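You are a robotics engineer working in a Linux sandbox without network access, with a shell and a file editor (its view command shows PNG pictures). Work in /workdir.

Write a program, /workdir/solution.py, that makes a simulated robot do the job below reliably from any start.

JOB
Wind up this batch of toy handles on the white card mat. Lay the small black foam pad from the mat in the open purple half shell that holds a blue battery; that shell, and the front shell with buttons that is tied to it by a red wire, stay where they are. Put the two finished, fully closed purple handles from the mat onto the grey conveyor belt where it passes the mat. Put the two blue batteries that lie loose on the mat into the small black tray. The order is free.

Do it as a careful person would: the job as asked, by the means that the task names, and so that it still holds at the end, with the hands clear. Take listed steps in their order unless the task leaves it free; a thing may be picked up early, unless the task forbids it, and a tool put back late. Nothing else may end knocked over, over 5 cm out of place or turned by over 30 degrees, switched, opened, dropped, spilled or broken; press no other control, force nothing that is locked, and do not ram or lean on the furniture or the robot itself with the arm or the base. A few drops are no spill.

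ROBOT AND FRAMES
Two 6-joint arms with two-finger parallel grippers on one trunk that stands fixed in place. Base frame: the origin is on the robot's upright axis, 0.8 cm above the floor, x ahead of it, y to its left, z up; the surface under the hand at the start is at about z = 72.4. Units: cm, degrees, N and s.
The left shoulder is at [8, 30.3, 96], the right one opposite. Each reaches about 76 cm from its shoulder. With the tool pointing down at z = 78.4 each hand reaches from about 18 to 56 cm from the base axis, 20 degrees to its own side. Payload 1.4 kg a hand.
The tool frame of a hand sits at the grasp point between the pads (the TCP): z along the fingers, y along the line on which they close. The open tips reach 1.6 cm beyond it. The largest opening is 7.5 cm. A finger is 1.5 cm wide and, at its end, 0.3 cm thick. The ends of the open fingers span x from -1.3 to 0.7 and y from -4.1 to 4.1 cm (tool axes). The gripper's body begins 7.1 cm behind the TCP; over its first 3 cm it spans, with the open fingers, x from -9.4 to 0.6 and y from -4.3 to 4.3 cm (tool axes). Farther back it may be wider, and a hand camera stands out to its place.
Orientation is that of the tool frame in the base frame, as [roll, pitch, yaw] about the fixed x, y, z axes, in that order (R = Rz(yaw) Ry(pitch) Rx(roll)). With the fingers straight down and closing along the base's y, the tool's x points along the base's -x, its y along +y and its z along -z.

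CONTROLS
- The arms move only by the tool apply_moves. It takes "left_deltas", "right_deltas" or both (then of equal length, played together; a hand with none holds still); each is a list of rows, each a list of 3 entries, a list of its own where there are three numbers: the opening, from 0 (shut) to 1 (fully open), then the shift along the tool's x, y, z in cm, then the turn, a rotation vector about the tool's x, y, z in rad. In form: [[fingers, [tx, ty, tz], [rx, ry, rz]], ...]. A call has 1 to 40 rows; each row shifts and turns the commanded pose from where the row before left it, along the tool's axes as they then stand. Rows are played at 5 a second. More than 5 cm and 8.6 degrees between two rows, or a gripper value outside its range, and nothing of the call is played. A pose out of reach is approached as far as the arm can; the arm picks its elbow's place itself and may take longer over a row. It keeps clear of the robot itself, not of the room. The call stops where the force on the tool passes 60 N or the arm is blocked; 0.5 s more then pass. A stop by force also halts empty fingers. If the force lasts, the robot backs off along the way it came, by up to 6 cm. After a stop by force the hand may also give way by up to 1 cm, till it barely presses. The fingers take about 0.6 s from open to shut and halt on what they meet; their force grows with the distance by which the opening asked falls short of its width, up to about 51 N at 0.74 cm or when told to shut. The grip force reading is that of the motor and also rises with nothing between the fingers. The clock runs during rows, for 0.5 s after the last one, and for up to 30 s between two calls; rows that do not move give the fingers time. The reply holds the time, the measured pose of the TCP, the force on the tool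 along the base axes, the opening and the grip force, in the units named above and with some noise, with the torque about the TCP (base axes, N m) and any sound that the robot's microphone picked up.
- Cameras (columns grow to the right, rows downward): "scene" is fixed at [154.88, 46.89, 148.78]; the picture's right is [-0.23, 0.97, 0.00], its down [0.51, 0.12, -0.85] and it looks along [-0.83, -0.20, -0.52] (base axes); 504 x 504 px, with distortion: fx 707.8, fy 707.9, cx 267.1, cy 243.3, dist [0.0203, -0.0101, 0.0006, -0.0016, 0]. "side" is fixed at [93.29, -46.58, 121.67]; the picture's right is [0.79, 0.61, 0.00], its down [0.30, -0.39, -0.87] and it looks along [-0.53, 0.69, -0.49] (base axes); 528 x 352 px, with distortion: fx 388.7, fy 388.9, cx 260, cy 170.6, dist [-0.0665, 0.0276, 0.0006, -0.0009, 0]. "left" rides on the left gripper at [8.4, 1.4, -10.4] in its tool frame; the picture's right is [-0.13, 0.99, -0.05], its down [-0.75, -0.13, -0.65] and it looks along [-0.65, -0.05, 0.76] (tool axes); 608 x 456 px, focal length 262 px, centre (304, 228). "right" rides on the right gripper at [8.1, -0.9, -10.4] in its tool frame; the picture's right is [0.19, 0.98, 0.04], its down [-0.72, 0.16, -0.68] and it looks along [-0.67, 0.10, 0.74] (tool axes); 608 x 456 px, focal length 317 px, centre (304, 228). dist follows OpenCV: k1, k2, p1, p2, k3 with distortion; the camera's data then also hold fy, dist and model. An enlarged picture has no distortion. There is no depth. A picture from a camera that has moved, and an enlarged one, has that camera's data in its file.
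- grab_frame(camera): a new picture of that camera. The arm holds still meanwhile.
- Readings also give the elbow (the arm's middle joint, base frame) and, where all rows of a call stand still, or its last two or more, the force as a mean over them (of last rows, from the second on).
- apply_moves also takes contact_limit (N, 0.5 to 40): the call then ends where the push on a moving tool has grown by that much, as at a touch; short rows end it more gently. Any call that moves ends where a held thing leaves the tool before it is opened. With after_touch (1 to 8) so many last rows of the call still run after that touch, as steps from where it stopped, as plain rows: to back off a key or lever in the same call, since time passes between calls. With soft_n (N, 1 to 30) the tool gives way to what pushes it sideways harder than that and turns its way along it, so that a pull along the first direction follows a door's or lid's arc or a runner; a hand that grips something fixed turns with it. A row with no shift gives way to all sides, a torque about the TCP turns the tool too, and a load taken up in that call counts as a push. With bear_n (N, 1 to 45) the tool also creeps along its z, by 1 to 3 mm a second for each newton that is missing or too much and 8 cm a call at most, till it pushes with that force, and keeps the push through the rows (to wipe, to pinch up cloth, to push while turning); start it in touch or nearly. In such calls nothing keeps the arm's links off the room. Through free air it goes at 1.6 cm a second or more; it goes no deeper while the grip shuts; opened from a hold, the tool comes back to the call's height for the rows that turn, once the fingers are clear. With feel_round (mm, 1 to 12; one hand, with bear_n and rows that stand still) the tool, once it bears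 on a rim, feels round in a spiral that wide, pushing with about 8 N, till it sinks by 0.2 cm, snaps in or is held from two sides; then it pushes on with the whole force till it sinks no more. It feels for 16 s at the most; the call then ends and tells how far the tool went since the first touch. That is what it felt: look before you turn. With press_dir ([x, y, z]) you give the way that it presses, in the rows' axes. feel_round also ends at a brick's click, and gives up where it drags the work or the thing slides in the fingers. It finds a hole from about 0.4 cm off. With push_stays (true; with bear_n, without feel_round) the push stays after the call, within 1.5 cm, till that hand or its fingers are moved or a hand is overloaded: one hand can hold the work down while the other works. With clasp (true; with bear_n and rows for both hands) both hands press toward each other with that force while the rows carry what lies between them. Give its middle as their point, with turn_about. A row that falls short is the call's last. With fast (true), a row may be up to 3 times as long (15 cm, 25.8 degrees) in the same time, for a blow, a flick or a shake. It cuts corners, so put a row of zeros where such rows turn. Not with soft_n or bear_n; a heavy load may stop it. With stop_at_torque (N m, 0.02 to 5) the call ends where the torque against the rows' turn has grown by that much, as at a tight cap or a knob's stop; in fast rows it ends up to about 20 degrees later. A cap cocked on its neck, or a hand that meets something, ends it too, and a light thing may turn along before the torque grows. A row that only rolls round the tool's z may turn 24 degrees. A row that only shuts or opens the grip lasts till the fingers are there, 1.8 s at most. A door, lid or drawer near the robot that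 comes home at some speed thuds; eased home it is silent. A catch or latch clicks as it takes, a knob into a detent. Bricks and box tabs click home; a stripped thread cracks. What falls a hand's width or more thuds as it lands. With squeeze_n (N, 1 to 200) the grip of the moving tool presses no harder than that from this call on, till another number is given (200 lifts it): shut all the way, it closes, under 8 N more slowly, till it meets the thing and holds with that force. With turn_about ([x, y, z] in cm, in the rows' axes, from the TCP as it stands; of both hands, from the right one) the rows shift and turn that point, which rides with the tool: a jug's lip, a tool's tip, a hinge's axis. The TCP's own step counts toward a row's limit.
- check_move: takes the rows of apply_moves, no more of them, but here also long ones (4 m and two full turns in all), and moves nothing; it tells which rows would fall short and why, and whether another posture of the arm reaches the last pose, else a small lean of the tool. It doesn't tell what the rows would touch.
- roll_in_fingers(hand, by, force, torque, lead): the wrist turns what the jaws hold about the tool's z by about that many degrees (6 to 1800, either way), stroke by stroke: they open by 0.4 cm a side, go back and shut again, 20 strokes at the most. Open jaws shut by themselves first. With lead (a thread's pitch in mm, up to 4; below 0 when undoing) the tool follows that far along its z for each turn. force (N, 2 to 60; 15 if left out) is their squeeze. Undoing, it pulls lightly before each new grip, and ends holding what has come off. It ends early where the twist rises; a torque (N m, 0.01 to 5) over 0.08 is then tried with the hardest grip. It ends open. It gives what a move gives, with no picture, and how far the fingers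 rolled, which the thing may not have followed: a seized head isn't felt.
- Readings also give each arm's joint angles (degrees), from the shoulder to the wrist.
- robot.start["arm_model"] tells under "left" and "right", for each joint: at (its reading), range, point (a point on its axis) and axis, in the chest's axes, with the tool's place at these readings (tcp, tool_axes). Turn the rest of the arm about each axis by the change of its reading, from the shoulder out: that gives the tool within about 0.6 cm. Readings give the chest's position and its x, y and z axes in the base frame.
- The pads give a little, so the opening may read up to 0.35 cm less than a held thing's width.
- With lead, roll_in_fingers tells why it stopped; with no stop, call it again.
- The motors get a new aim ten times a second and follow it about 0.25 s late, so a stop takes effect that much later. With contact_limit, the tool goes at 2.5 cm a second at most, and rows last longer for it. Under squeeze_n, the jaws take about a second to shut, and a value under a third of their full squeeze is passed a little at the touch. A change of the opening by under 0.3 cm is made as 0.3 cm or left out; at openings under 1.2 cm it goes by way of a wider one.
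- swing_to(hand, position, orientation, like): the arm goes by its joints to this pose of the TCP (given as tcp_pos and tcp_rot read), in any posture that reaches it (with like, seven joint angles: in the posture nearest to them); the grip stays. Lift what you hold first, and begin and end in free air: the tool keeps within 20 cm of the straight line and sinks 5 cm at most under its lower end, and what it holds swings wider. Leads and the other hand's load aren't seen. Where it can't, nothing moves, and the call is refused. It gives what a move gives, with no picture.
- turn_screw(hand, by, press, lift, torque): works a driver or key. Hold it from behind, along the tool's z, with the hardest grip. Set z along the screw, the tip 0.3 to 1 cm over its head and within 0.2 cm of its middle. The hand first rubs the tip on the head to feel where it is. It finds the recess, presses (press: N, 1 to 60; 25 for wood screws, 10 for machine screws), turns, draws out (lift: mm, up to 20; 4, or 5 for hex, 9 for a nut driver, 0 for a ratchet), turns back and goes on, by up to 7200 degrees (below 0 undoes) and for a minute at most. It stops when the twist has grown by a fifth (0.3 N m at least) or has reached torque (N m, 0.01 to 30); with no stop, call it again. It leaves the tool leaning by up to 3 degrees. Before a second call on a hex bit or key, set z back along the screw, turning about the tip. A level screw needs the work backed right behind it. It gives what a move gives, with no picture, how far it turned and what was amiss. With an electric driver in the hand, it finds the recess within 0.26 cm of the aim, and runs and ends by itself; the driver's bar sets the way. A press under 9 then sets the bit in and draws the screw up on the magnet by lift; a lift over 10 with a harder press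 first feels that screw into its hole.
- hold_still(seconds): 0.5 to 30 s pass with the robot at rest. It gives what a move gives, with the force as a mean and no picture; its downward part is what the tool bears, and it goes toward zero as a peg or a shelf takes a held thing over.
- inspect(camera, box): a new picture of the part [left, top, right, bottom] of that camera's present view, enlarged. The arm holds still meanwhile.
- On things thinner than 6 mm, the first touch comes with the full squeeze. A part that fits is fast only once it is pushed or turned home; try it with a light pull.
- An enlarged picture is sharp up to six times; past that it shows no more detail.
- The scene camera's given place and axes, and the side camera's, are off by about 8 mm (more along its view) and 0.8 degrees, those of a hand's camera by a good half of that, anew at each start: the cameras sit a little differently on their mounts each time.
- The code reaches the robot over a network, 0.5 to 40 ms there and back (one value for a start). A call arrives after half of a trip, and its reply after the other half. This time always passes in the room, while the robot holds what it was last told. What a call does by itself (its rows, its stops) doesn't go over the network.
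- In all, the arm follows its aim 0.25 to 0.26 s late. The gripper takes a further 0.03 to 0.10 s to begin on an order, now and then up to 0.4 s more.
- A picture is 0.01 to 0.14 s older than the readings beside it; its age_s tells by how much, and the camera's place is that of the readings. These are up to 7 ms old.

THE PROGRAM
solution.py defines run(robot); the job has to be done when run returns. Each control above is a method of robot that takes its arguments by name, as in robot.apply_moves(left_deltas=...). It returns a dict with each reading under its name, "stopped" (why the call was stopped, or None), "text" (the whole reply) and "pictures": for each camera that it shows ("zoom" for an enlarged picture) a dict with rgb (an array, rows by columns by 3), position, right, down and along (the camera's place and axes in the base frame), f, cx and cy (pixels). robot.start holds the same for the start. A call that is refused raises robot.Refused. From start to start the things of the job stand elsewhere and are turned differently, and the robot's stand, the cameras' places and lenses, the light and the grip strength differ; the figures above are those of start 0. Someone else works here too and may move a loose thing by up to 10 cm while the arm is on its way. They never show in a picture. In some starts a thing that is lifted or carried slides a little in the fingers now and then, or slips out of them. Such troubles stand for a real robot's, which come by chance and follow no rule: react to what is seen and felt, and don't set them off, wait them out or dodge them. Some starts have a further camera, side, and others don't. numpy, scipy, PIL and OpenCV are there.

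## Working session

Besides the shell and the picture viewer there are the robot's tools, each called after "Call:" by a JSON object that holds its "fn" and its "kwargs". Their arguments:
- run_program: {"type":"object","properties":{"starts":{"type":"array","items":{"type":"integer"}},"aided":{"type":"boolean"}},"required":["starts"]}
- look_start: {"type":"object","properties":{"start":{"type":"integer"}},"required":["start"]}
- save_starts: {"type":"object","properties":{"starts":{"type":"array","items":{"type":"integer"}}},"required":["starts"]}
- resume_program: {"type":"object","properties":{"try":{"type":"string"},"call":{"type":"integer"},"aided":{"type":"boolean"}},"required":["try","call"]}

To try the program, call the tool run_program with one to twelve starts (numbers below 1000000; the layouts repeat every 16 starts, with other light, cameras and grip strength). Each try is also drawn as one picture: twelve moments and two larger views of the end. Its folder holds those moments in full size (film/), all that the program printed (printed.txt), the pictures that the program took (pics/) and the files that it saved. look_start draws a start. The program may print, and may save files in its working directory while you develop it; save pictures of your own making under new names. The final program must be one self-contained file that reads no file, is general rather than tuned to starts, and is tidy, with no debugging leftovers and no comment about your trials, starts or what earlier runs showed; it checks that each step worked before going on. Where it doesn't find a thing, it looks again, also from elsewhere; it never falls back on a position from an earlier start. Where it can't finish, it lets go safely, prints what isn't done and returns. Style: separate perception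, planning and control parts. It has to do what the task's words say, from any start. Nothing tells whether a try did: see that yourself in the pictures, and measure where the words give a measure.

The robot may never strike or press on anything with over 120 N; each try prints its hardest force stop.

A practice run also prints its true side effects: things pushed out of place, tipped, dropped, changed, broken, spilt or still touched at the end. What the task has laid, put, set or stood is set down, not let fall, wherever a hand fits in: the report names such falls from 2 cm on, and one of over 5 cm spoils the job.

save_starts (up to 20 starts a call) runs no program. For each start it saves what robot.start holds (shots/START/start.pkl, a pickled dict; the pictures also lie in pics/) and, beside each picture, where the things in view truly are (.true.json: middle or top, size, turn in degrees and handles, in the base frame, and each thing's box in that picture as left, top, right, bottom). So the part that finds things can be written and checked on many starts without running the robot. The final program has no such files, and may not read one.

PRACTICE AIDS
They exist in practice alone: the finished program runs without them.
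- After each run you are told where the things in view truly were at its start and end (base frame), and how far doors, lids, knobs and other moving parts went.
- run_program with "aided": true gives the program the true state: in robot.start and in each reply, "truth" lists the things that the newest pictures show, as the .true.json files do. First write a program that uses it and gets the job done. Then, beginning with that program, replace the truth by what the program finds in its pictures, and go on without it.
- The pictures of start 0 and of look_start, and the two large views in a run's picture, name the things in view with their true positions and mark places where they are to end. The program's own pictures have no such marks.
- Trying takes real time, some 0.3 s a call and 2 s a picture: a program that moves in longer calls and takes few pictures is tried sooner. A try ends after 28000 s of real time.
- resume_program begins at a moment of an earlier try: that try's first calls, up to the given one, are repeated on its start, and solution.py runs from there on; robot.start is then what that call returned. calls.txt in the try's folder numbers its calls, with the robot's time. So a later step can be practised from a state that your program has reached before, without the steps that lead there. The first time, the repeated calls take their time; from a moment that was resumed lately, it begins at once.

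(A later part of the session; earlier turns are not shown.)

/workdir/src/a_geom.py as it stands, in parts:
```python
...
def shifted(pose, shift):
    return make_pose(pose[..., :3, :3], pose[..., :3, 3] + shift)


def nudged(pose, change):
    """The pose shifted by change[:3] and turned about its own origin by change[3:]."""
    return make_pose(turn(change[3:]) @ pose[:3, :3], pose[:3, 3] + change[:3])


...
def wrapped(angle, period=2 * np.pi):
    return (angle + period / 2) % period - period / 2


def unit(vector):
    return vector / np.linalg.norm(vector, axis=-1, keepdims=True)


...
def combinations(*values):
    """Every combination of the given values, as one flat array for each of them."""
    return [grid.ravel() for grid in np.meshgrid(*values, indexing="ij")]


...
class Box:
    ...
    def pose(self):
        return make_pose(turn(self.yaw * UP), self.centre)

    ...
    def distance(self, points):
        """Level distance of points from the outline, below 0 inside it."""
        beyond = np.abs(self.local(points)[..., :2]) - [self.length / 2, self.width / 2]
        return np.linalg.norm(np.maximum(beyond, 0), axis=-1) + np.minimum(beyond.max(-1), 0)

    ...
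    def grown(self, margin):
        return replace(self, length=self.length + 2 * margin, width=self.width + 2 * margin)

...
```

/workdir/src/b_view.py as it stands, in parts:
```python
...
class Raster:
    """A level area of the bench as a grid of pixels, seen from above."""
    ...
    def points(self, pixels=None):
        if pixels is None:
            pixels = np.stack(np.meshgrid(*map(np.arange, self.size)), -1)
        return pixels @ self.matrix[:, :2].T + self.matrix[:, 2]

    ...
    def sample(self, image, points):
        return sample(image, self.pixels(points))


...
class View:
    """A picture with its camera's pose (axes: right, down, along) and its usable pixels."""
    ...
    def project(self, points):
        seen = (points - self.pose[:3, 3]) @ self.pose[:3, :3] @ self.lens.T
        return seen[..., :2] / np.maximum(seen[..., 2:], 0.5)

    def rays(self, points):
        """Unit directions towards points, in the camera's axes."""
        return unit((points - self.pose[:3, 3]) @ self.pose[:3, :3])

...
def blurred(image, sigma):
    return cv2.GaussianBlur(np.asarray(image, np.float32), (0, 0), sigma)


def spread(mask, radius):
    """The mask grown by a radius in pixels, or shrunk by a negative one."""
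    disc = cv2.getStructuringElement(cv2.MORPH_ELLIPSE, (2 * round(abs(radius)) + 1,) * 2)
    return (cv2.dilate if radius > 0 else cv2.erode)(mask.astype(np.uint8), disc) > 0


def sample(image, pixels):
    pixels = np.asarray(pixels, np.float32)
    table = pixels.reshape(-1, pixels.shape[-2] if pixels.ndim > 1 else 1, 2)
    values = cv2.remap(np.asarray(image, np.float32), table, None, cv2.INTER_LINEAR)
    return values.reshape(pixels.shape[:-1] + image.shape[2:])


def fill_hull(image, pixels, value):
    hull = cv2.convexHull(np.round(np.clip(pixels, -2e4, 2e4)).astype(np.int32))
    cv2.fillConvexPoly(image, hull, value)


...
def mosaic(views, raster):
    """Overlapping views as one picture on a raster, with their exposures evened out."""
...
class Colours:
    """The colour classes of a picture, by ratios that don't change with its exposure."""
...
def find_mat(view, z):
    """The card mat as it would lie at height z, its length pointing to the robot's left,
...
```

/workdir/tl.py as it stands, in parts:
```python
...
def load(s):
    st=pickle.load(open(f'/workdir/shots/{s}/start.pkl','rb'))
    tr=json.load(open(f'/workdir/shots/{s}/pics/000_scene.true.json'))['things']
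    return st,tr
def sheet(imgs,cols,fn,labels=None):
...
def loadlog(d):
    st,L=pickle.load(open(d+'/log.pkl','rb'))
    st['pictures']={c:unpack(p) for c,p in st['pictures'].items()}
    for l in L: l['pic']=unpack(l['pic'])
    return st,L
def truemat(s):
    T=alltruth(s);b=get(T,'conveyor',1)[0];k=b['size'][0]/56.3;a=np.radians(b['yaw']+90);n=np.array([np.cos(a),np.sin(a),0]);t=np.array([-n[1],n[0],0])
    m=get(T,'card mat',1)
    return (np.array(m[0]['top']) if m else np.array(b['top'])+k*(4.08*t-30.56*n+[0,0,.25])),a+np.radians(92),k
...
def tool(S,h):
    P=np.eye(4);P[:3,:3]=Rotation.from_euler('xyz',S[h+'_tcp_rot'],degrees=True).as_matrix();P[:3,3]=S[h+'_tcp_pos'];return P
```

```bash
cd /workdir && cat > t6.py <<'E'
from tl import *
for f in ('a_geom','b_view'): exec(open(f'src/{f}.py').read())
ZS=np.array([1.6,0.8,0,-1,-2.5])
def outline(m,w):
    xf,t,xb,y0=m[0],m[1:6],m[6:10],m[10]
    P=[(xb[i],y0,ZS[i]) for i in (3,2,1,0)]+[(xf,y0,1.6)]+[(np.interp(-ZS[i],[-1.6,0],[xf,0.7]),t[i],ZS[i]) for i in range(5)]
    P=np.array(P)+[0,w/2,0]
    return np.stack([P,P*[1,-1,1]])
U=(np.arange(5)+.5)/5
def score(v,g,O,ds,gap):
    O=O[None]-ds[:,None,None]
    px=v.project(O);a,b=px[:,:,:-1],px[:,:,1:];t=unit(b-a);n=np.stack([t[...,1],-t[...,0]],-1)*np.array([1,-1])[:,None,None]
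    p=a[...,None,:]+(b-a)[...,None,:]*U[:,None];n=n[...,None,:]*gap
    f=lambda q:sample(g,q.reshape(len(ds),-1,2))
    return np.tanh((f(p+n)-f(p-n))/100).mean(1)
D=[]
for s in range(60):
    st,_=load(s)
    for h in('left','right'):
        v=View.of(st['pictures'][h]);v.pose=np.linalg.inv(tool(st,h))@v.pose
        D.append([v,blurred(v.rgb.max(-1),0.7),None,0])
m=np.array([0.4,0.25,0.38,0.5,0.7,1.3,-0.4,-0.85,-1.3,-1.9,0.])
G=np.stack(combinations(np.arange(-1,1.01,.08),np.arange(-1,1.01,.1),np.arange(-1.5,1.6,.3)),-1)
def fit(v,g,O,d0=None):
    if d0 is None:
        ds=G@v.pose[:3,:3].T;d0=ds[score(v,g,O,ds,2).argmax()]
    r=minimize(lambda d:-score(v,g,O,d[None],0.7)[0],d0,method='Nelder-Mead',options=dict(initial_simplex=d0+np.vstack([np.zeros(3),.06*np.eye(3)]),xatol=.003,fatol=1e-4))
    return r.x,-r.fun
for it in range(6):
    O=outline(m,7.5)
    for d in D: d[2],d[3]=fit(d[0],d[1],O,None if it in(0,3) else d[2])
    ds=np.array([d[2] for d in D]);dc=np.array([d[2]@d[0].pose[:3,:3] for d in D])
    print(it,m,'mean',ds.mean(0),'cam',dc.mean(0),dc.std(0),'score',np.percentile([d[3] for d in D],[0,5,50]))
    m[1:10]=minimize(lambda x:-np.mean([score(d[0],d[1],outline(np.r_[m[0],x,m[10]],7.5),d[2][None],0.7)[0] for d in D[::2]]),m[1:10],method='L-BFGS-B',options=dict(eps=.01,maxiter=12)).x
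L=pickle.load(open('runs/003_start0/log.pkl','rb'))
for k,w in((13,7.5),(14,3.81),(16,2.99)):
    v=View.of(L[k][1]['pictures']['left']);v.pose=D[0][0].pose;d,sc=fit(v,blurred(v.rgb.max(-1),.7),outline(m,w));print(w,d@v.pose[:3,:3],sc)
print(dc[0])
E
python3 t6.py
```

```text
0 [ 0.4   0.25  0.38  0.5   0.7   1.3  -0.4  -0.85 -1.3  -1.9   0.  ] mean [ 0.06 -0.01 -0.05] cam [-0.01 -0.01 -0.08] [0.36 0.42 0.74] score [0.05 0.08 0.25]
1 [ 0.4   0.42  0.45  0.49  0.66  1.21 -0.34 -0.89 -1.62 -2.17  0.  ] mean [ 0.04 -0.01 -0.01] cam [-0.01 -0.03 -0.03] [0.37 0.41 0.73] score [0.05 0.08 0.33]
2 [ 0.4   0.45  0.45  0.49  0.65  1.19 -0.35 -0.98 -1.67 -2.34  0.  ] mean [ 0.02 -0.01  0.02] cam [-0.01 -0.03  0.  ] [0.37 0.4  0.73] score [0.05 0.08 0.35]
3 [ 0.4   0.45  0.45  0.49  0.65  1.19 -0.35 -0.98 -1.67 -2.34  0.  ] mean [ 0.02 -0.01 -0.02] cam [-0.01 -0.01 -0.03] [0.33 0.36 0.68] score [0.07 0.08 0.36]
4 [ 0.4   0.45  0.45  0.49  0.65  1.19 -0.35 -0.98 -1.67 -2.34  0.  ] mean [ 0.02 -0.01 -0.02] cam [-0.01 -0.01 -0.03] [0.33 0.36 0.69] score [0.07 0.08 0.36]
5 [ 0.4   0.45  0.45  0.49  0.65  1.19 -0.35 -0.98 -1.67 -2.34  0.  ] mean [ 0.02 -0.01 -0.02] cam [-0.01 -0.01 -0.03] [0.33 0.36 0.69] score [0.07 0.08 0.36]
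7.5 [ 0.11  0.6  -0.4 ] 0.34157794713974
3.81 [ 0.09  0.54 -0.31] 0.42432641983032227
2.99 [ 0.1   0.64 -0.48] 0.3543385863304138
[ 0.09  0.53 -0.36]
```

```bash
cd /workdir && python3 - <<'E'
s=open('t6.py').read()
s=s[:s.index('for it in range(6)')]
s+='''
m=np.array([0.4,0.27,0.38,0.48,0.66,1.2,-0.4,-1.0,-1.65,-2.3,0.]);O=outline(m,7.5)
for d in D: d[2],d[3]=fit(d[0],d[1],O)
D.sort(key=lambda d:d[3]);print(np.array([d[3] for d in D])[:50]);V=[]
for d in D[:30:5]+D[-3:]:
    I=u8(cv2.resize(d[0].rgb[110:280,190:420],None,fx=2.6,fy=2.6,interpolation=cv2.INTER_CUBIC))
    for p in d[0].project(O-d[2]): cv2.polylines(I,[np.int32(((p-[190,110]+.5)*2.6-.5)*16)],False,(255,0,0),1,16,4)
    V.append(I)
sheet(V,3,'view/a.png')
'''
exec(s)
E
```

```text
[0.06 0.08 0.08 0.08 0.08 0.08 0.09 0.09 0.09 0.09 0.09 0.1  0.11 0.11 0.11 0.12 0.12 0.12 0.13 0.14 0.15 0.16 0.17 0.17 0.17 0.18 0.18 0.19 0.19 0.19 0.2  0.21 0.21 0.22 0.22 0.23 0.24 0.24 0.25
 0.25 0.26 0.26 0.27 0.27 0.28 0.28 0.28 0.28 0.29 0.29]
```

View /workdir/view/a.png

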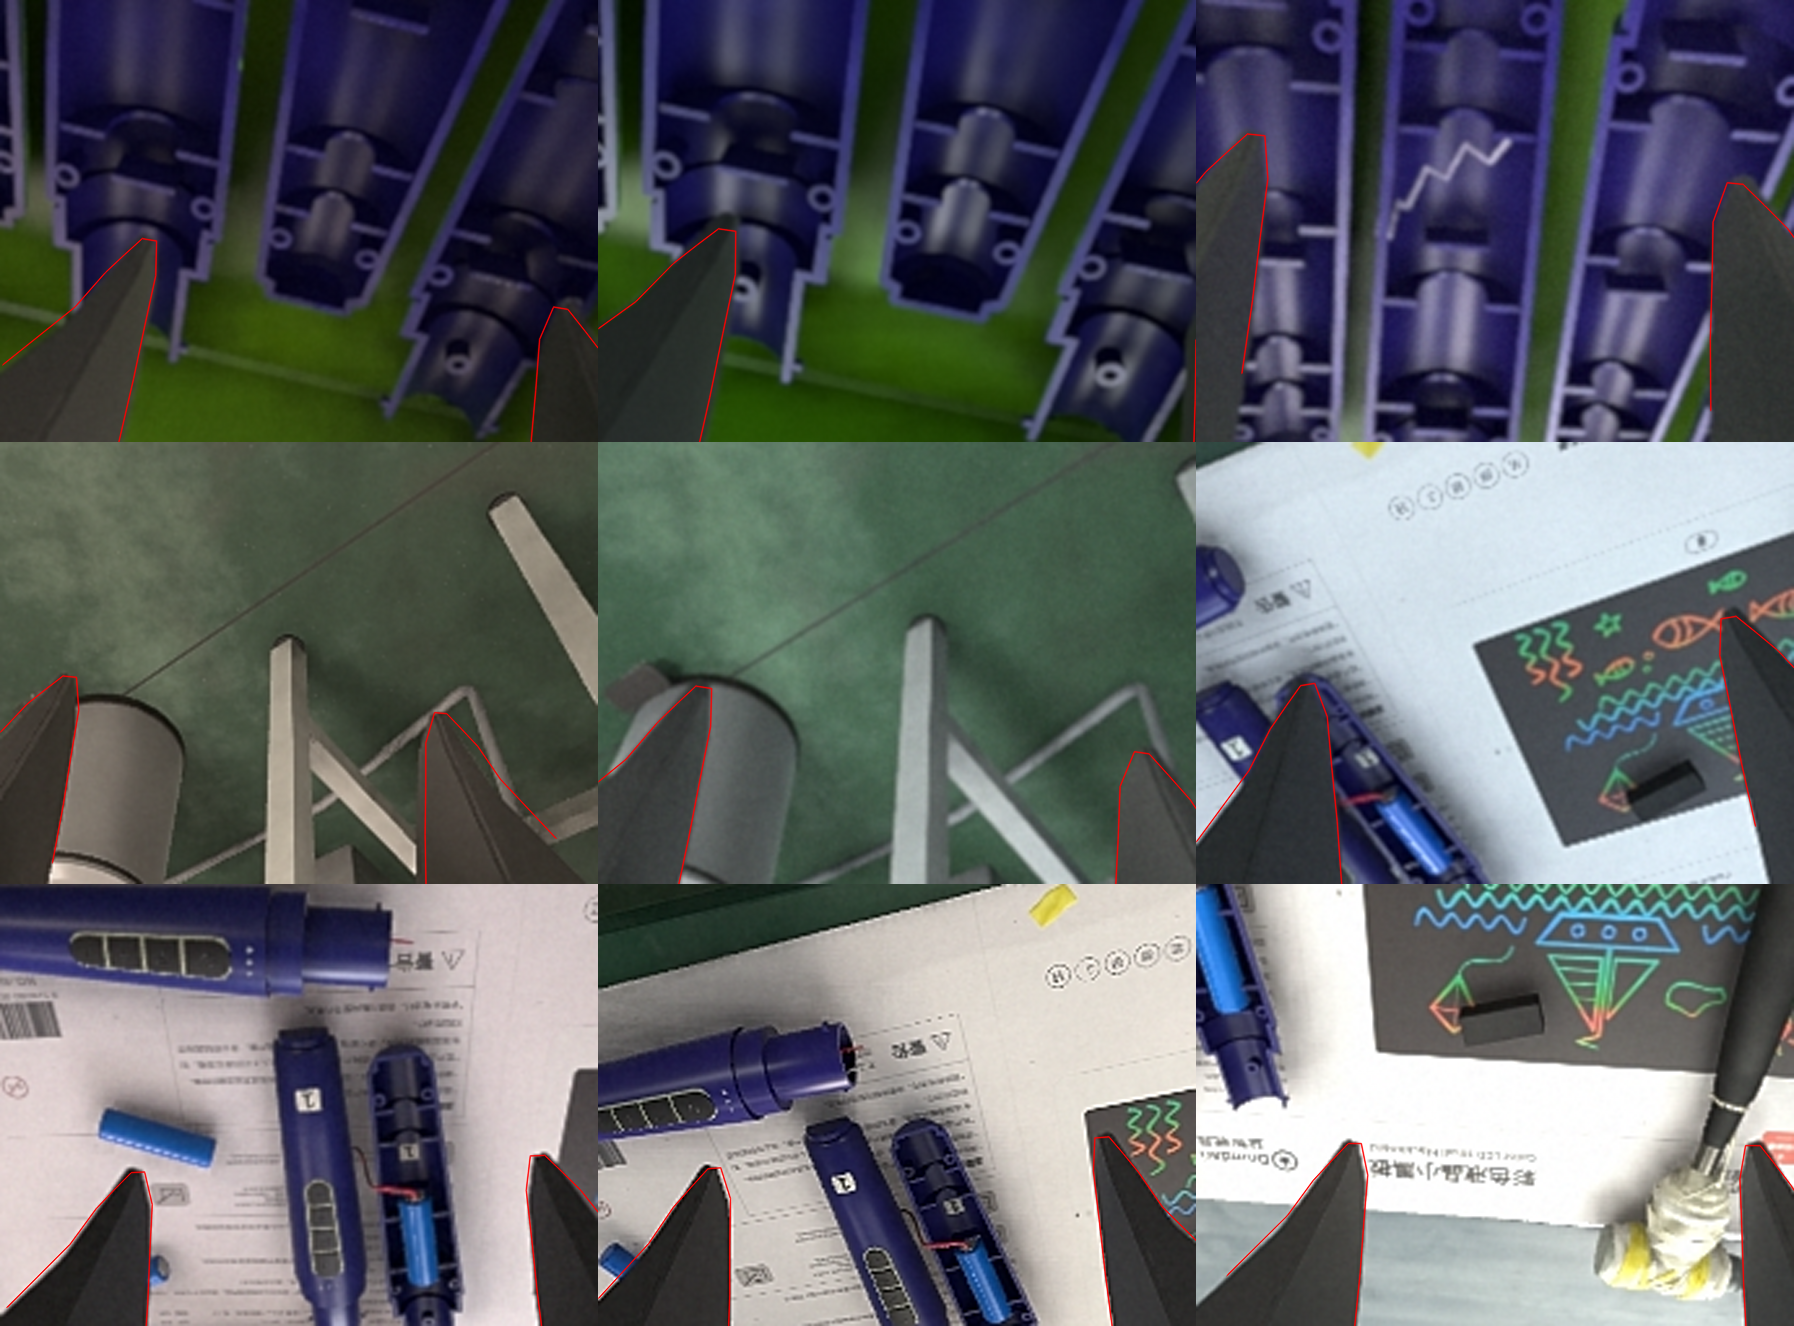

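```bash
cd /workdir && cat >> src/a_geom.py <<'E'


# Sections of a finger from its tip back: tool z, least x, greatest x, thickness.
FINGER = np.array([[1.6, -0.4, 0.4, 0.27], [0.8, -1.0, 0.55, 0.38], [0.0, -1.6, 0.7, 0.48],
                   [-1.0, -2.3, 0.7, 0.66], [-2.5, -3.3, 0.7, 1.2], [-4.5, -5.5, 0.7, 2.0],
                   [-6.0, -9.4, 0.7, 2.6], [-7.1, -9.4, 0.7, 2.6]])


def finger_corners(opening):
    """Corners of both fingers in the tool frame, by finger, section and corner
    (inner back, inner front, outer front, outer back)."""
    z, back, front, thickness = FINGER.T
    inner, outer = np.full_like(z, opening / 2), opening / 2 + thickness
    corners = np.array([[back, inner, z], [front, inner, z], [front, outer, z], [back, outer, z]])
    return np.stack([corners, corners * [[1], [-1], [1]]]).transpose(0, 3, 1, 2)
E
cat > src/c_calib.py <<'E'


# ======================================================================================
# Perception: where the cameras and hands truly are
# ======================================================================================

def gripper_mask(view, mount, opening):
    """The pixels of a hand camera's view that its own gripper covers."""
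    own = replace(view, pose=mount)
    mask = np.zeros(view.usable.shape, np.uint8)
    for finger in finger_corners(opening):
        for k in range(len(finger) - 1):
            fill_hull(mask, own.project(finger[k:k + 2].reshape(-1, 3)), 1)
    body = np.stack(combinations([-9.4, 0.7], [-5.5, 5.5], [-6.0, -16.0]), -1)
    fill_hull(mask, own.project(body), 1)
    return spread(mask, 0.012 * view.lens[0, 0])


def mount_shift(views, mount, opening):
    """How far a hand camera sits from its given place, by the outline of the dark
    fingers against the backgrounds of several views."""
    own = replace(views[0], pose=mount)
    lightest = blurred(np.max([view.rgb.max(-1) for view in views], axis=0), 0.7)
    corners = finger_corners(opening)
    outline = np.concatenate([corners[:, 3::-1, 0], corners[:, :1, 1], corners[:, :5, 2]], axis=1)
    steps = (np.arange(5)[:, None] + 0.5) / 5

    def contrast(shifts, gap):
        pixels = own.project(outline - shifts[:, None, None])[..., None, :]
        edges = np.diff(pixels, axis=2)
        outward = gap * unit(edges)[..., ::-1] * np.array([[1, -1], [-1, 1]])[:, None, None]
        outside, inside = (sample(lightest, (pixels[:, :, :-1] + steps * edges + side * outward)
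                                  .reshape(len(shifts), -1, 2)) for side in (1, -1))
        return np.tanh((outside - inside) / 100).mean(1)

    sideways = np.arange(-1.3, 1.31, 0.08)
    shifts = np.stack(combinations(sideways, sideways, np.arange(-2.1, 2.2, 0.3)), -1)
    shifts = shifts @ mount[:3, :3].T
    first = shifts[contrast(shifts, 2.0).argmax()]
    simplex = first + np.vstack([np.zeros(3), 0.06 * np.eye(3)])
    return minimize(lambda shift: -contrast(shift[None], 0.7)[0], first, method="Nelder-Mead",
                    options={"initial_simplex": simplex, "xatol": 0.003}).x


def detail(rgb, seen, scale):
    """The fine print of a flat picture, free of its lighting."""
    grey = np.log(rgb.mean(-1) + 25) * seen
    fine, coarse = (blurred(grey, sigma * scale) / np.maximum(blurred(seen, sigma * scale), 1e-3)
                    for sigma in (0.07, 0.4))
    return np.float32(np.tanh((fine - coarse) / 0.15) * seen)


class MatPrint:
    """The print of the mat as the scene camera sees it: the landmark for the hand cameras."""

    PATCH = 11

    def __init__(self, tiles, mat, white):
        self.raster = Raster(mat.grown(4), 10)
        self.white = white
        self.image, flat = self.prepared(*mosaic(tiles, self.raster))
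        self.flat = flat & (mat.distance(self.raster.points()) < 1.0)
        corners = cv2.goodFeaturesToTrack(self.image, 700, 0.003, 8, blockSize=9,
                                          mask=np.uint8(spread(self.flat, -self.PATCH)))
        self.corners = corners.reshape(-1, 2).astype(int)

    def prepared(self, rgb, seen):
        colours = Colours(rgb, seen, self.white)
        raised = spread(spread(colours.purple | colours.blue, -4), 7)
        return detail(rgb, seen & ~raised, self.raster.scale), seen & ~raised

    def rough_pairs(self, view):
        """Points of the mat and the view's rays to them, however wrong the view's pose is."""
        wide = Raster(self.raster.area.grown(12), self.raster.scale)
        sift = cv2.SIFT_create(3000)
        found = [sift.detectAndCompute(np.uint8(127 + 127 * image), np.uint8(spread(flat, -4)))
                 for image, flat in ((self.image, self.flat), self.prepared(*view.flat(wide)))]
        (marks, known), (spots, seen) = found
        if min(len(marks), len(spots)) < 10:
            return np.zeros((0, 3)), np.zeros((0, 3))
        pairs = [best for best, second in cv2.BFMatcher().knnMatch(seen, known, k=2)
                 if best.distance < 0.85 * second.distance
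                 and abs(wrapped(spots[best.queryIdx].angle - marks[best.trainIdx].angle, 360)) < 30]
        here = np.reshape([marks[pair.trainIdx].pt for pair in pairs], (-1, 2))
        there = np.reshape([spots[pair.queryIdx].pt for pair in pairs], (-1, 2))
        return self.consistent(self.raster.points(here), wide.points(there), view, 0.3)

    def fine_pairs(self, view, reach):
        """The same, exactly, for a view whose pose puts the print within reach (cm)."""
        image, flat = self.prepared(*view.flat(self.raster))
        reach, half = int(reach * self.raster.scale), self.PATCH
        padded, flat = np.pad(image, reach + half), spread(flat, -half)
        steep = unit(view.pose[:3, 3] - self.raster.points(self.corners))[:, 2] > 0.35
        here, there = [], []
        for col, row in self.corners[steep & flat[self.corners[:, 1], self.corners[:, 0]]]:
            patch = self.image[row - half:row + half + 1, col - half:col + half + 1]
            window = padded[row:row + 2 * (reach + half) + 1, col:col + 2 * (reach + half) + 1]
            likeness = cv2.matchTemplate(window, patch, cv2.TM_CCOEFF_NORMED)
            _, top, _, (x, y) = cv2.minMaxLoc(likeness)
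            if top > 0.6 and 0 < x < 2 * reach and 0 < y < 2 * reach:
                before, after = likeness[[y, y - 1], [x - 1, x]], likeness[[y, y + 1], [x + 1, x]]
                between = (after - before) / (2 * (2 * top - before - after) + 1e-6)
                here.append((col, row))
                there.append(between + (col + x - reach, row + y - reach))
        here, there = (self.raster.points(np.reshape(p, (-1, 2))) for p in (here, there))
        return self.consistent(here, there, view, 0.07 + 0.005 * reach)

    @staticmethod
    def consistent(points, apparent, view, tolerance):
        keep = np.zeros(len(points), bool)
        if len(points) >= 8:
            warp, inliers = cv2.findHomography(apparent[:, :2], points[:, :2], cv2.RANSAC,
                                               tolerance, maxIters=20000)
            if warp is not None:
                keep = inliers.ravel() > 0
        return points[keep], view.rays(apparent[keep])
E
cat > t7.py <<'E'
from tl import *
import sys,time
for f in ('a_geom','b_view','c_calib'): exec(open(f'src/{f}.py').read())
def pnp(pose,P,r):
    def res(x):
        c=nudged(pose,x);return np.r_[((unit((P-c[:3,3])@c[:3,:3])-r)/0.002).ravel(),x/[3,3,3,.1,.1,.1]]
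    s=least_squares(res,np.zeros(6),loss='soft_l1',x_scale=[1,1,1,.05,.05,.05]);return nudged(pose,s.x),np.sqrt(np.mean(s.fun[:-6]**2)*1.5)
OUT={}
for d in sorted(glob.glob('runs/00[45]_*')):
    s=int(d.split('start')[1]);st,L=loadlog(d);z=truemat(s)[0][2]
    sv=View.of(L[0]['pic']);mat,white=find_mat(sv,z);tiles=[View.of(l['pic']) for l in L if l['tag']=='tile']
    t=time.time();MP=MatPrint(tiles,mat,white);o=f'{s} {len(MP.corners)} '
    rec=[];M={}
    for h in('left','right'):
        given=np.linalg.inv(tool(st,h))@View.of(st['pictures'][h]).pose
        LL=[l for l in L if l['cam']==h and l['tag'][-3:] in('_hi','_lo')]
        if not LL: continue
        V=[View.of(l['pic']) for l in LL];sh=mount_shift(V[:6:2],given,7.5);mount=shifted(given,sh);M[h]=(given,mount)
        o+=f'[{abs(sh-mount_shift(V[-5::2],given,7.5)).max():.2f}] '
        for l,v in zip(LL,V):
            read=v.pose@np.linalg.inv(given);v.pose=read@mount;v.usable*=~gripper_mask(v,mount,7.5)
            P,r=MP.rough_pairs(v);n0=len(P)
            if n0>=10: v.pose,_=pnp(v.pose,P,r)
            for reach in(2.0,0.4):
                P,r=MP.fine_pairs(v,reach);e=0
                if len(P)>=8: v.pose,e=pnp(v.pose,P,r)
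            o+=f"{l['tag'][:2]}{n0}/{len(P)} "
            rec.append(dict(tag=l['tag'],h=h,read=read,pose=v.pose,srays=sv.rays(P),rays=r,S=l['S'],i=[k for k,x in enumerate(L) if x is l][0]))
    print(o,round(time.time()-t));OUT[s]=dict(d=d,z=z,scene=sv.pose,rec=rec,M=M,mat=mat.__dict__,white=white,model=st['arm_model'],chest=st['chest position'])
pickle.dump(OUT,open('view/pairs.pkl','wb'))
E
python3 t7.py
```

```text
11 332 [0.00] pa263/102 pa225/79 sh222/107 sh159/75 ma220/112 [0.04] ha152/60 ha50/24 ha14/0 ha8/0 ba94/48 ba81/34 ba146/59 ba122/51 tr75/35 tr56/29 ma158/94 be0/0 be0/0  5
4 326 [0.02] pa282/106 pa213/75 sh256/116 sh239/101 ha91/45 ha68/25 ha106/46 ha94/38 ba155/95 ba124/77 ba110/44 ba62/35 tr58/27 tr45/16 ma314/128 ma184/101 be34/0 be0/0  4
0 279 [0.07] pa273/98 pa209/72 sh269/100 sh249/89 ha109/58 ha98/45 ha64/22 ha67/23 ba93/36 ba78/33 ba55/24 ba60/23 ma311/111 ma132/45 be124/63 be89/51 [0.00] tr25/16 tr13/8  4
1 299 [0.06] pa328/115 pa260/86 sh294/118 sh236/86 ha78/24 ha50/22 ha186/78 ha144/62 ba98/35 ba92/25 ba52/23 ba74/21 ma306/126 ma218/64 be81/32 be34/11 [0.00] tr36/17 tr23/8  4
13 333 [0.02] pa351/122 pa293/99 sh267/108 sh213/75 ha87/30 ha58/22 ha85/19 ha52/15 ma293/125 ma181/63 be96/43 be62/27 [0.01] ba90/41 ba72/37 ba102/54 ba101/48 tr83/35 tr61/21  5
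14 411 [0.10] pa296/142 pa272/109 sh268/133 sh207/100 ha109/67 ha80/41 ha34/21 ha20/14 ba107/66 ba57/44 ba58/27 ba44/28 ma339/164 ma114/67 be7/0 be0/0 [0.00] tr10/0 tr5/0  5
15 334 [0.05] pa266/91 pa233/66 sh268/100 sh215/72 ha99/30 ha81/21 ha121/32 ha63/18 ba118/44 ba116/28 ba171/57 ba156/37 ma278/104 ma162/52 be18/0 be0/0 [0.00] tr49/13 tr27/0  4
19 305 [0.07] pa313/112 pa260/79 sh238/80 sh238/75 ha111/49 ha109/38 ha142/64 ha82/42 ba94/43 ba124/41 ba70/35 ba61/29 ma258/87 ma158/59 be144/39 be96/24 [0.00] tr67/25 tr67/27  4
2 339 [0.00] pa259/100 pa254/85 sh212/99 sh184/70 ma284/130 [0.08] ha150/84 ha105/64 ha135/58 ha103/50 ba94/42 ba98/40 ba181/83 ba150/66 tr60/24 tr43/18 ma236/111 be34/9 be5/0  5
5 255 [0.02] pa318/117 pa253/95 sh303/113 sh263/85 ha89/36 ha94/34 ba94/33 ba86/26 ma334/118 ma209/65 be47/15 be23/0 [0.05] ha47/14 ha51/14 ba84/30 ba56/26 tr90/49 tr83/37  4
6 300 [0.02] pa273/109 pa215/81 sh223/98 sh218/73 ma244/108 ma110/48 be48/11 be14/0 [0.01] ha73/24 ha49/14 ha131/63 ha103/47 ba132/83 ba103/61 ba90/68 ba72/42 tr72/42 tr68/27  4
7 316 [0.08] pa169/56 pa314/97 sh329/122 sh264/88 ha137/38 ha50/16 ha129/44 ha124/33 ba140/46 ba119/45 ba89/31 ba61/27 tr4/0 tr0/0 ma426/141 ma200/68 be23/9 be0/0  4
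8 338 [0.09] pa252/94 pa240/72 sh182/86 sh160/61 ha14/19 ha11/10 ha6/0 ha16/0 ba61/30 ba64/27 ba59/34 ba86/32 ma222/97 ma103/45 be51/14 be28/10 [0.00] tr79/58 tr78/37  4
9 309 [0.03] pa316/97 pa257/74 sh255/85 sh215/57 ha97/38 ha60/16 ha88/29 ha71/20 ba78/27 ba65/21 ba128/37 ba143/38 ma337/114 ma184/59 be0/0 be0/0 [0.00] tr59/42 tr47/17  4
```

```bash
cd /workdir && ls && cat src/a_geom.py
```

```text
pics
runs
shots
solution.py
src
start0
t1.py
t2.py
t3.py
t4.py
t5.py
t6.py
t7.py
tl.py
view
"""Wind up a batch of toy handles: pad into the open shell, handles onto the belt,
loose batteries into the black tray.

Parts: geometry, perception, planning, control, job.  Lengths are in cm and angles
in radians; a pose is a 4 x 4 matrix in the base frame.
"""
from dataclasses import dataclass, field, replace

import cv2
import numpy as np
from scipy import ndimage
from scipy.optimize import least_squares, minimize
from scipy.spatial.transform import Rotation

DEG = np.pi / 180
UP = np.array([0.0, 0.0, 1.0])
TIP_REACH = 1.6         # how far the fingertips reach beyond the TCP
MAX_OPENING = 7.5
MAT_SHAPE = 1.53        # length of the mat over its width


# ======================================================================================
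# Geometry
# ======================================================================================

def make_pose(axes, place):
    axes, place = np.asarray(axes, float), np.asarray(place, float)
    pose = np.zeros(np.broadcast_shapes(axes.shape[:-2], place.shape[:-1]) + (4, 4))
    pose[..., :3, :3], pose[..., :3, 3], pose[..., 3, 3] = axes, place, 1.0
    return pose


def turn(vector):
    vector = np.asarray(vector, float)
    return Rotation.from_rotvec(vector.reshape(-1, 3)).as_matrix().reshape(vector.shape + (3,))


def turn_vector(matrix):
    return Rotation.from_matrix(matrix).as_rotvec()


def shifted(pose, shift):
    return make_pose(pose[..., :3, :3], pose[..., :3, 3] + shift)


def nudged(pose, change):
    """The pose shifted by change[:3] and turned about its own origin by change[3:]."""
    return make_pose(turn(change[3:]) @ pose[:3, :3], pose[:3, 3] + change[:3])


def transform(pose, points):
    return points @ np.swapaxes(pose[..., :3, :3], -1, -2) + pose[..., None, :3, 3]


def heading(yaw):
    return np.stack([np.cos(yaw), np.sin(yaw), np.zeros_like(yaw, float)], -1)


def wrapped(angle, period=2 * np.pi):
    return (angle + period / 2) % period - period / 2


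def unit(vector):
    return vector / np.linalg.norm(vector, axis=-1, keepdims=True)


def dot(a, b):
    return np.sum(a * b, axis=-1)


def combinations(*values):
    """Every combination of the given values, as one flat array for each of them."""
    return [grid.ravel() for grid in np.meshgrid(*values, indexing="ij")]


class Kinematics:
    """Closed-form model of an arm.  Its joints: azimuth, shoulder, elbow, wrist pitch,
    wrist swing and roll, the last two counted from the middle of their ranges."""

    def __init__(self, model, chest):
        point, axis = np.array(model["point"]) + chest, np.array(model["axis"])
        at, span = np.radians(model["at"]), np.radians(model["range"])
        outward = np.cross(axis[1], UP)
        upper, fore = point[3] - point[1], point[4] - point[3]
        link = point[5] - point[4]
        link -= axis[5] * (link @ axis[5])
        self.base = np.array([point[0][0], point[0][1], point[1][2]])
        self.shoulder = (point[1] - point[0]) @ outward
        self.upper, self.fore, self.link = (np.linalg.norm(v) for v in (upper, fore, link))
        self.crook = np.arctan2(fore @ outward, fore[2]) - at[1] - at[3]
        self.tool = np.array(model["tool_axes"]) @ (model["tcp"] + chest - point[4] - link)
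        swing, roll = np.ptp(span[5:], axis=1) / 2
        self.limits = np.array([np.sort(span[0] * axis[0][2]), span[1], span[3], span[4],
                                [-swing, swing], [-roll, roll]])

    def chain(self, joints):
        """The places of shoulder, elbow, pitch joint and wrist, and the tool's pose."""
        azimuth, shoulder, elbow, pitch, swing, roll = joints
        outward, sideways = heading(azimuth), heading(azimuth + np.pi / 2)
        points = [self.base + self.shoulder * outward]
        for length, angle in ((self.upper, shoulder), (self.fore, shoulder + elbow + self.crook),
                              (self.link, shoulder + elbow + pitch)):
            along = np.sin(angle) * outward + np.cos(angle) * UP
            points.append(points[-1] + length * along)
        inward = np.cos(angle) * outward - np.sin(angle) * UP
        across = np.cos(swing) * sideways - np.sin(swing) * along
        axes = np.column_stack([np.cos(roll) * inward + np.sin(roll) * across,
                                np.cos(roll) * across - np.sin(roll) * inward,
                                np.cos(swing) * along + np.sin(swing) * sideways])
        return np.array(points), make_pose(axes, points[-1] + axes @ self.tool)

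    def forward(self, joints):
        return self.chain(joints)[1]

    def inverse(self, poses):
        """Joints for the poses, and their least margin to a limit (below 0: out of reach)."""
        x, z = poses[..., :3, 0], poses[..., :3, 2]
        wrist = poses[..., :3, 3] - poses[..., :3, :3] @ self.tool - self.base
        azimuth = np.arctan2(wrist[..., 1], wrist[..., 0])
        outward, sideways = heading(azimuth), heading(azimuth + np.pi / 2)
        swing = np.arcsin(np.clip(dot(z, sideways), -1, 1))
        slope = np.arctan2(dot(z, outward), z[..., 2]) % (2 * np.pi)
        inward = np.cos(slope)[..., None] * outward - np.sin(slope)[..., None] * UP
        roll = np.arctan2(dot(x, np.cross(z, inward)), dot(x, inward))
        out = dot(wrist, outward) - self.shoulder - self.link * np.sin(slope)
        rise = wrist[..., 2] - self.link * np.cos(slope)
        stretch = ((out ** 2 + rise ** 2 - self.upper ** 2 - self.fore ** 2)
                   / (2 * self.upper * self.fore))
        bend = np.arccos(np.clip(stretch, -1, 1))
        shoulder = np.arctan2(out, rise) - np.arctan2(self.fore * np.sin(bend),
                                                      self.upper + self.fore * np.cos(bend))
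        elbow = bend - self.crook
        joints = np.stack([azimuth, shoulder, elbow, slope - shoulder - elbow, swing, roll], -1)
        margin = np.minimum(joints - self.limits[:, 0], self.limits[:, 1] - joints).min(-1)
        return joints, np.minimum(margin, (bend - 14 * DEG) / 2)


@dataclass
class Box:
    """An upright box: a thing on the bench or an area of it.  Its length lies along yaw."""
    centre: np.ndarray
    yaw: float
    length: float
    width: float
    height: float = 0.0

    @property
    def pose(self):
        return make_pose(turn(self.yaw * UP), self.centre)

    def at(self, along=0.0, across=0.0, up=0.0):
        local = np.stack(np.broadcast_arrays(along, across, up), -1)
        return local @ self.pose[:3, :3].T + self.centre

    def local(self, points):
        return (points - self.centre) @ self.pose[:3, :3]

    def distance(self, points):
        """Level distance of points from the outline, below 0 inside it."""
        beyond = np.abs(self.local(points)[..., :2]) - [self.length / 2, self.width / 2]
        return np.linalg.norm(np.maximum(beyond, 0), axis=-1) + np.minimum(beyond.max(-1), 0)

    def corners(self):
        along, across, up = combinations(*[[-0.5, 0.5]] * 3)
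        return self.at(along * self.length, across * self.width, up * self.height)

    def grown(self, margin):
        return replace(self, length=self.length + 2 * margin, width=self.width + 2 * margin)

    def lifted_to(self, z):
        return replace(self, centre=np.array([*self.centre[:2], z]))


# Sections of a finger from its tip back: tool z, least x, greatest x, thickness.
FINGER = np.array([[1.6, -0.4, 0.4, 0.27], [0.8, -1.0, 0.55, 0.38], [0.0, -1.6, 0.7, 0.48],
                   [-1.0, -2.3, 0.7, 0.66], [-2.5, -3.3, 0.7, 1.2], [-4.5, -5.5, 0.7, 2.0],
                   [-6.0, -9.4, 0.7, 2.6], [-7.1, -9.4, 0.7, 2.6]])


def finger_corners(opening):
    """Corners of both fingers in the tool frame, by finger, section and corner
    (inner back, inner front, outer front, outer back)."""
    z, back, front, thickness = FINGER.T
    inner, outer = np.full_like(z, opening / 2), opening / 2 + thickness
    corners = np.array([[back, inner, z], [front, inner, z], [front, outer, z], [back, outer, z]])
    return np.stack([corners, corners * [[1], [-1], [1]]]).transpose(0, 3, 1, 2)
```

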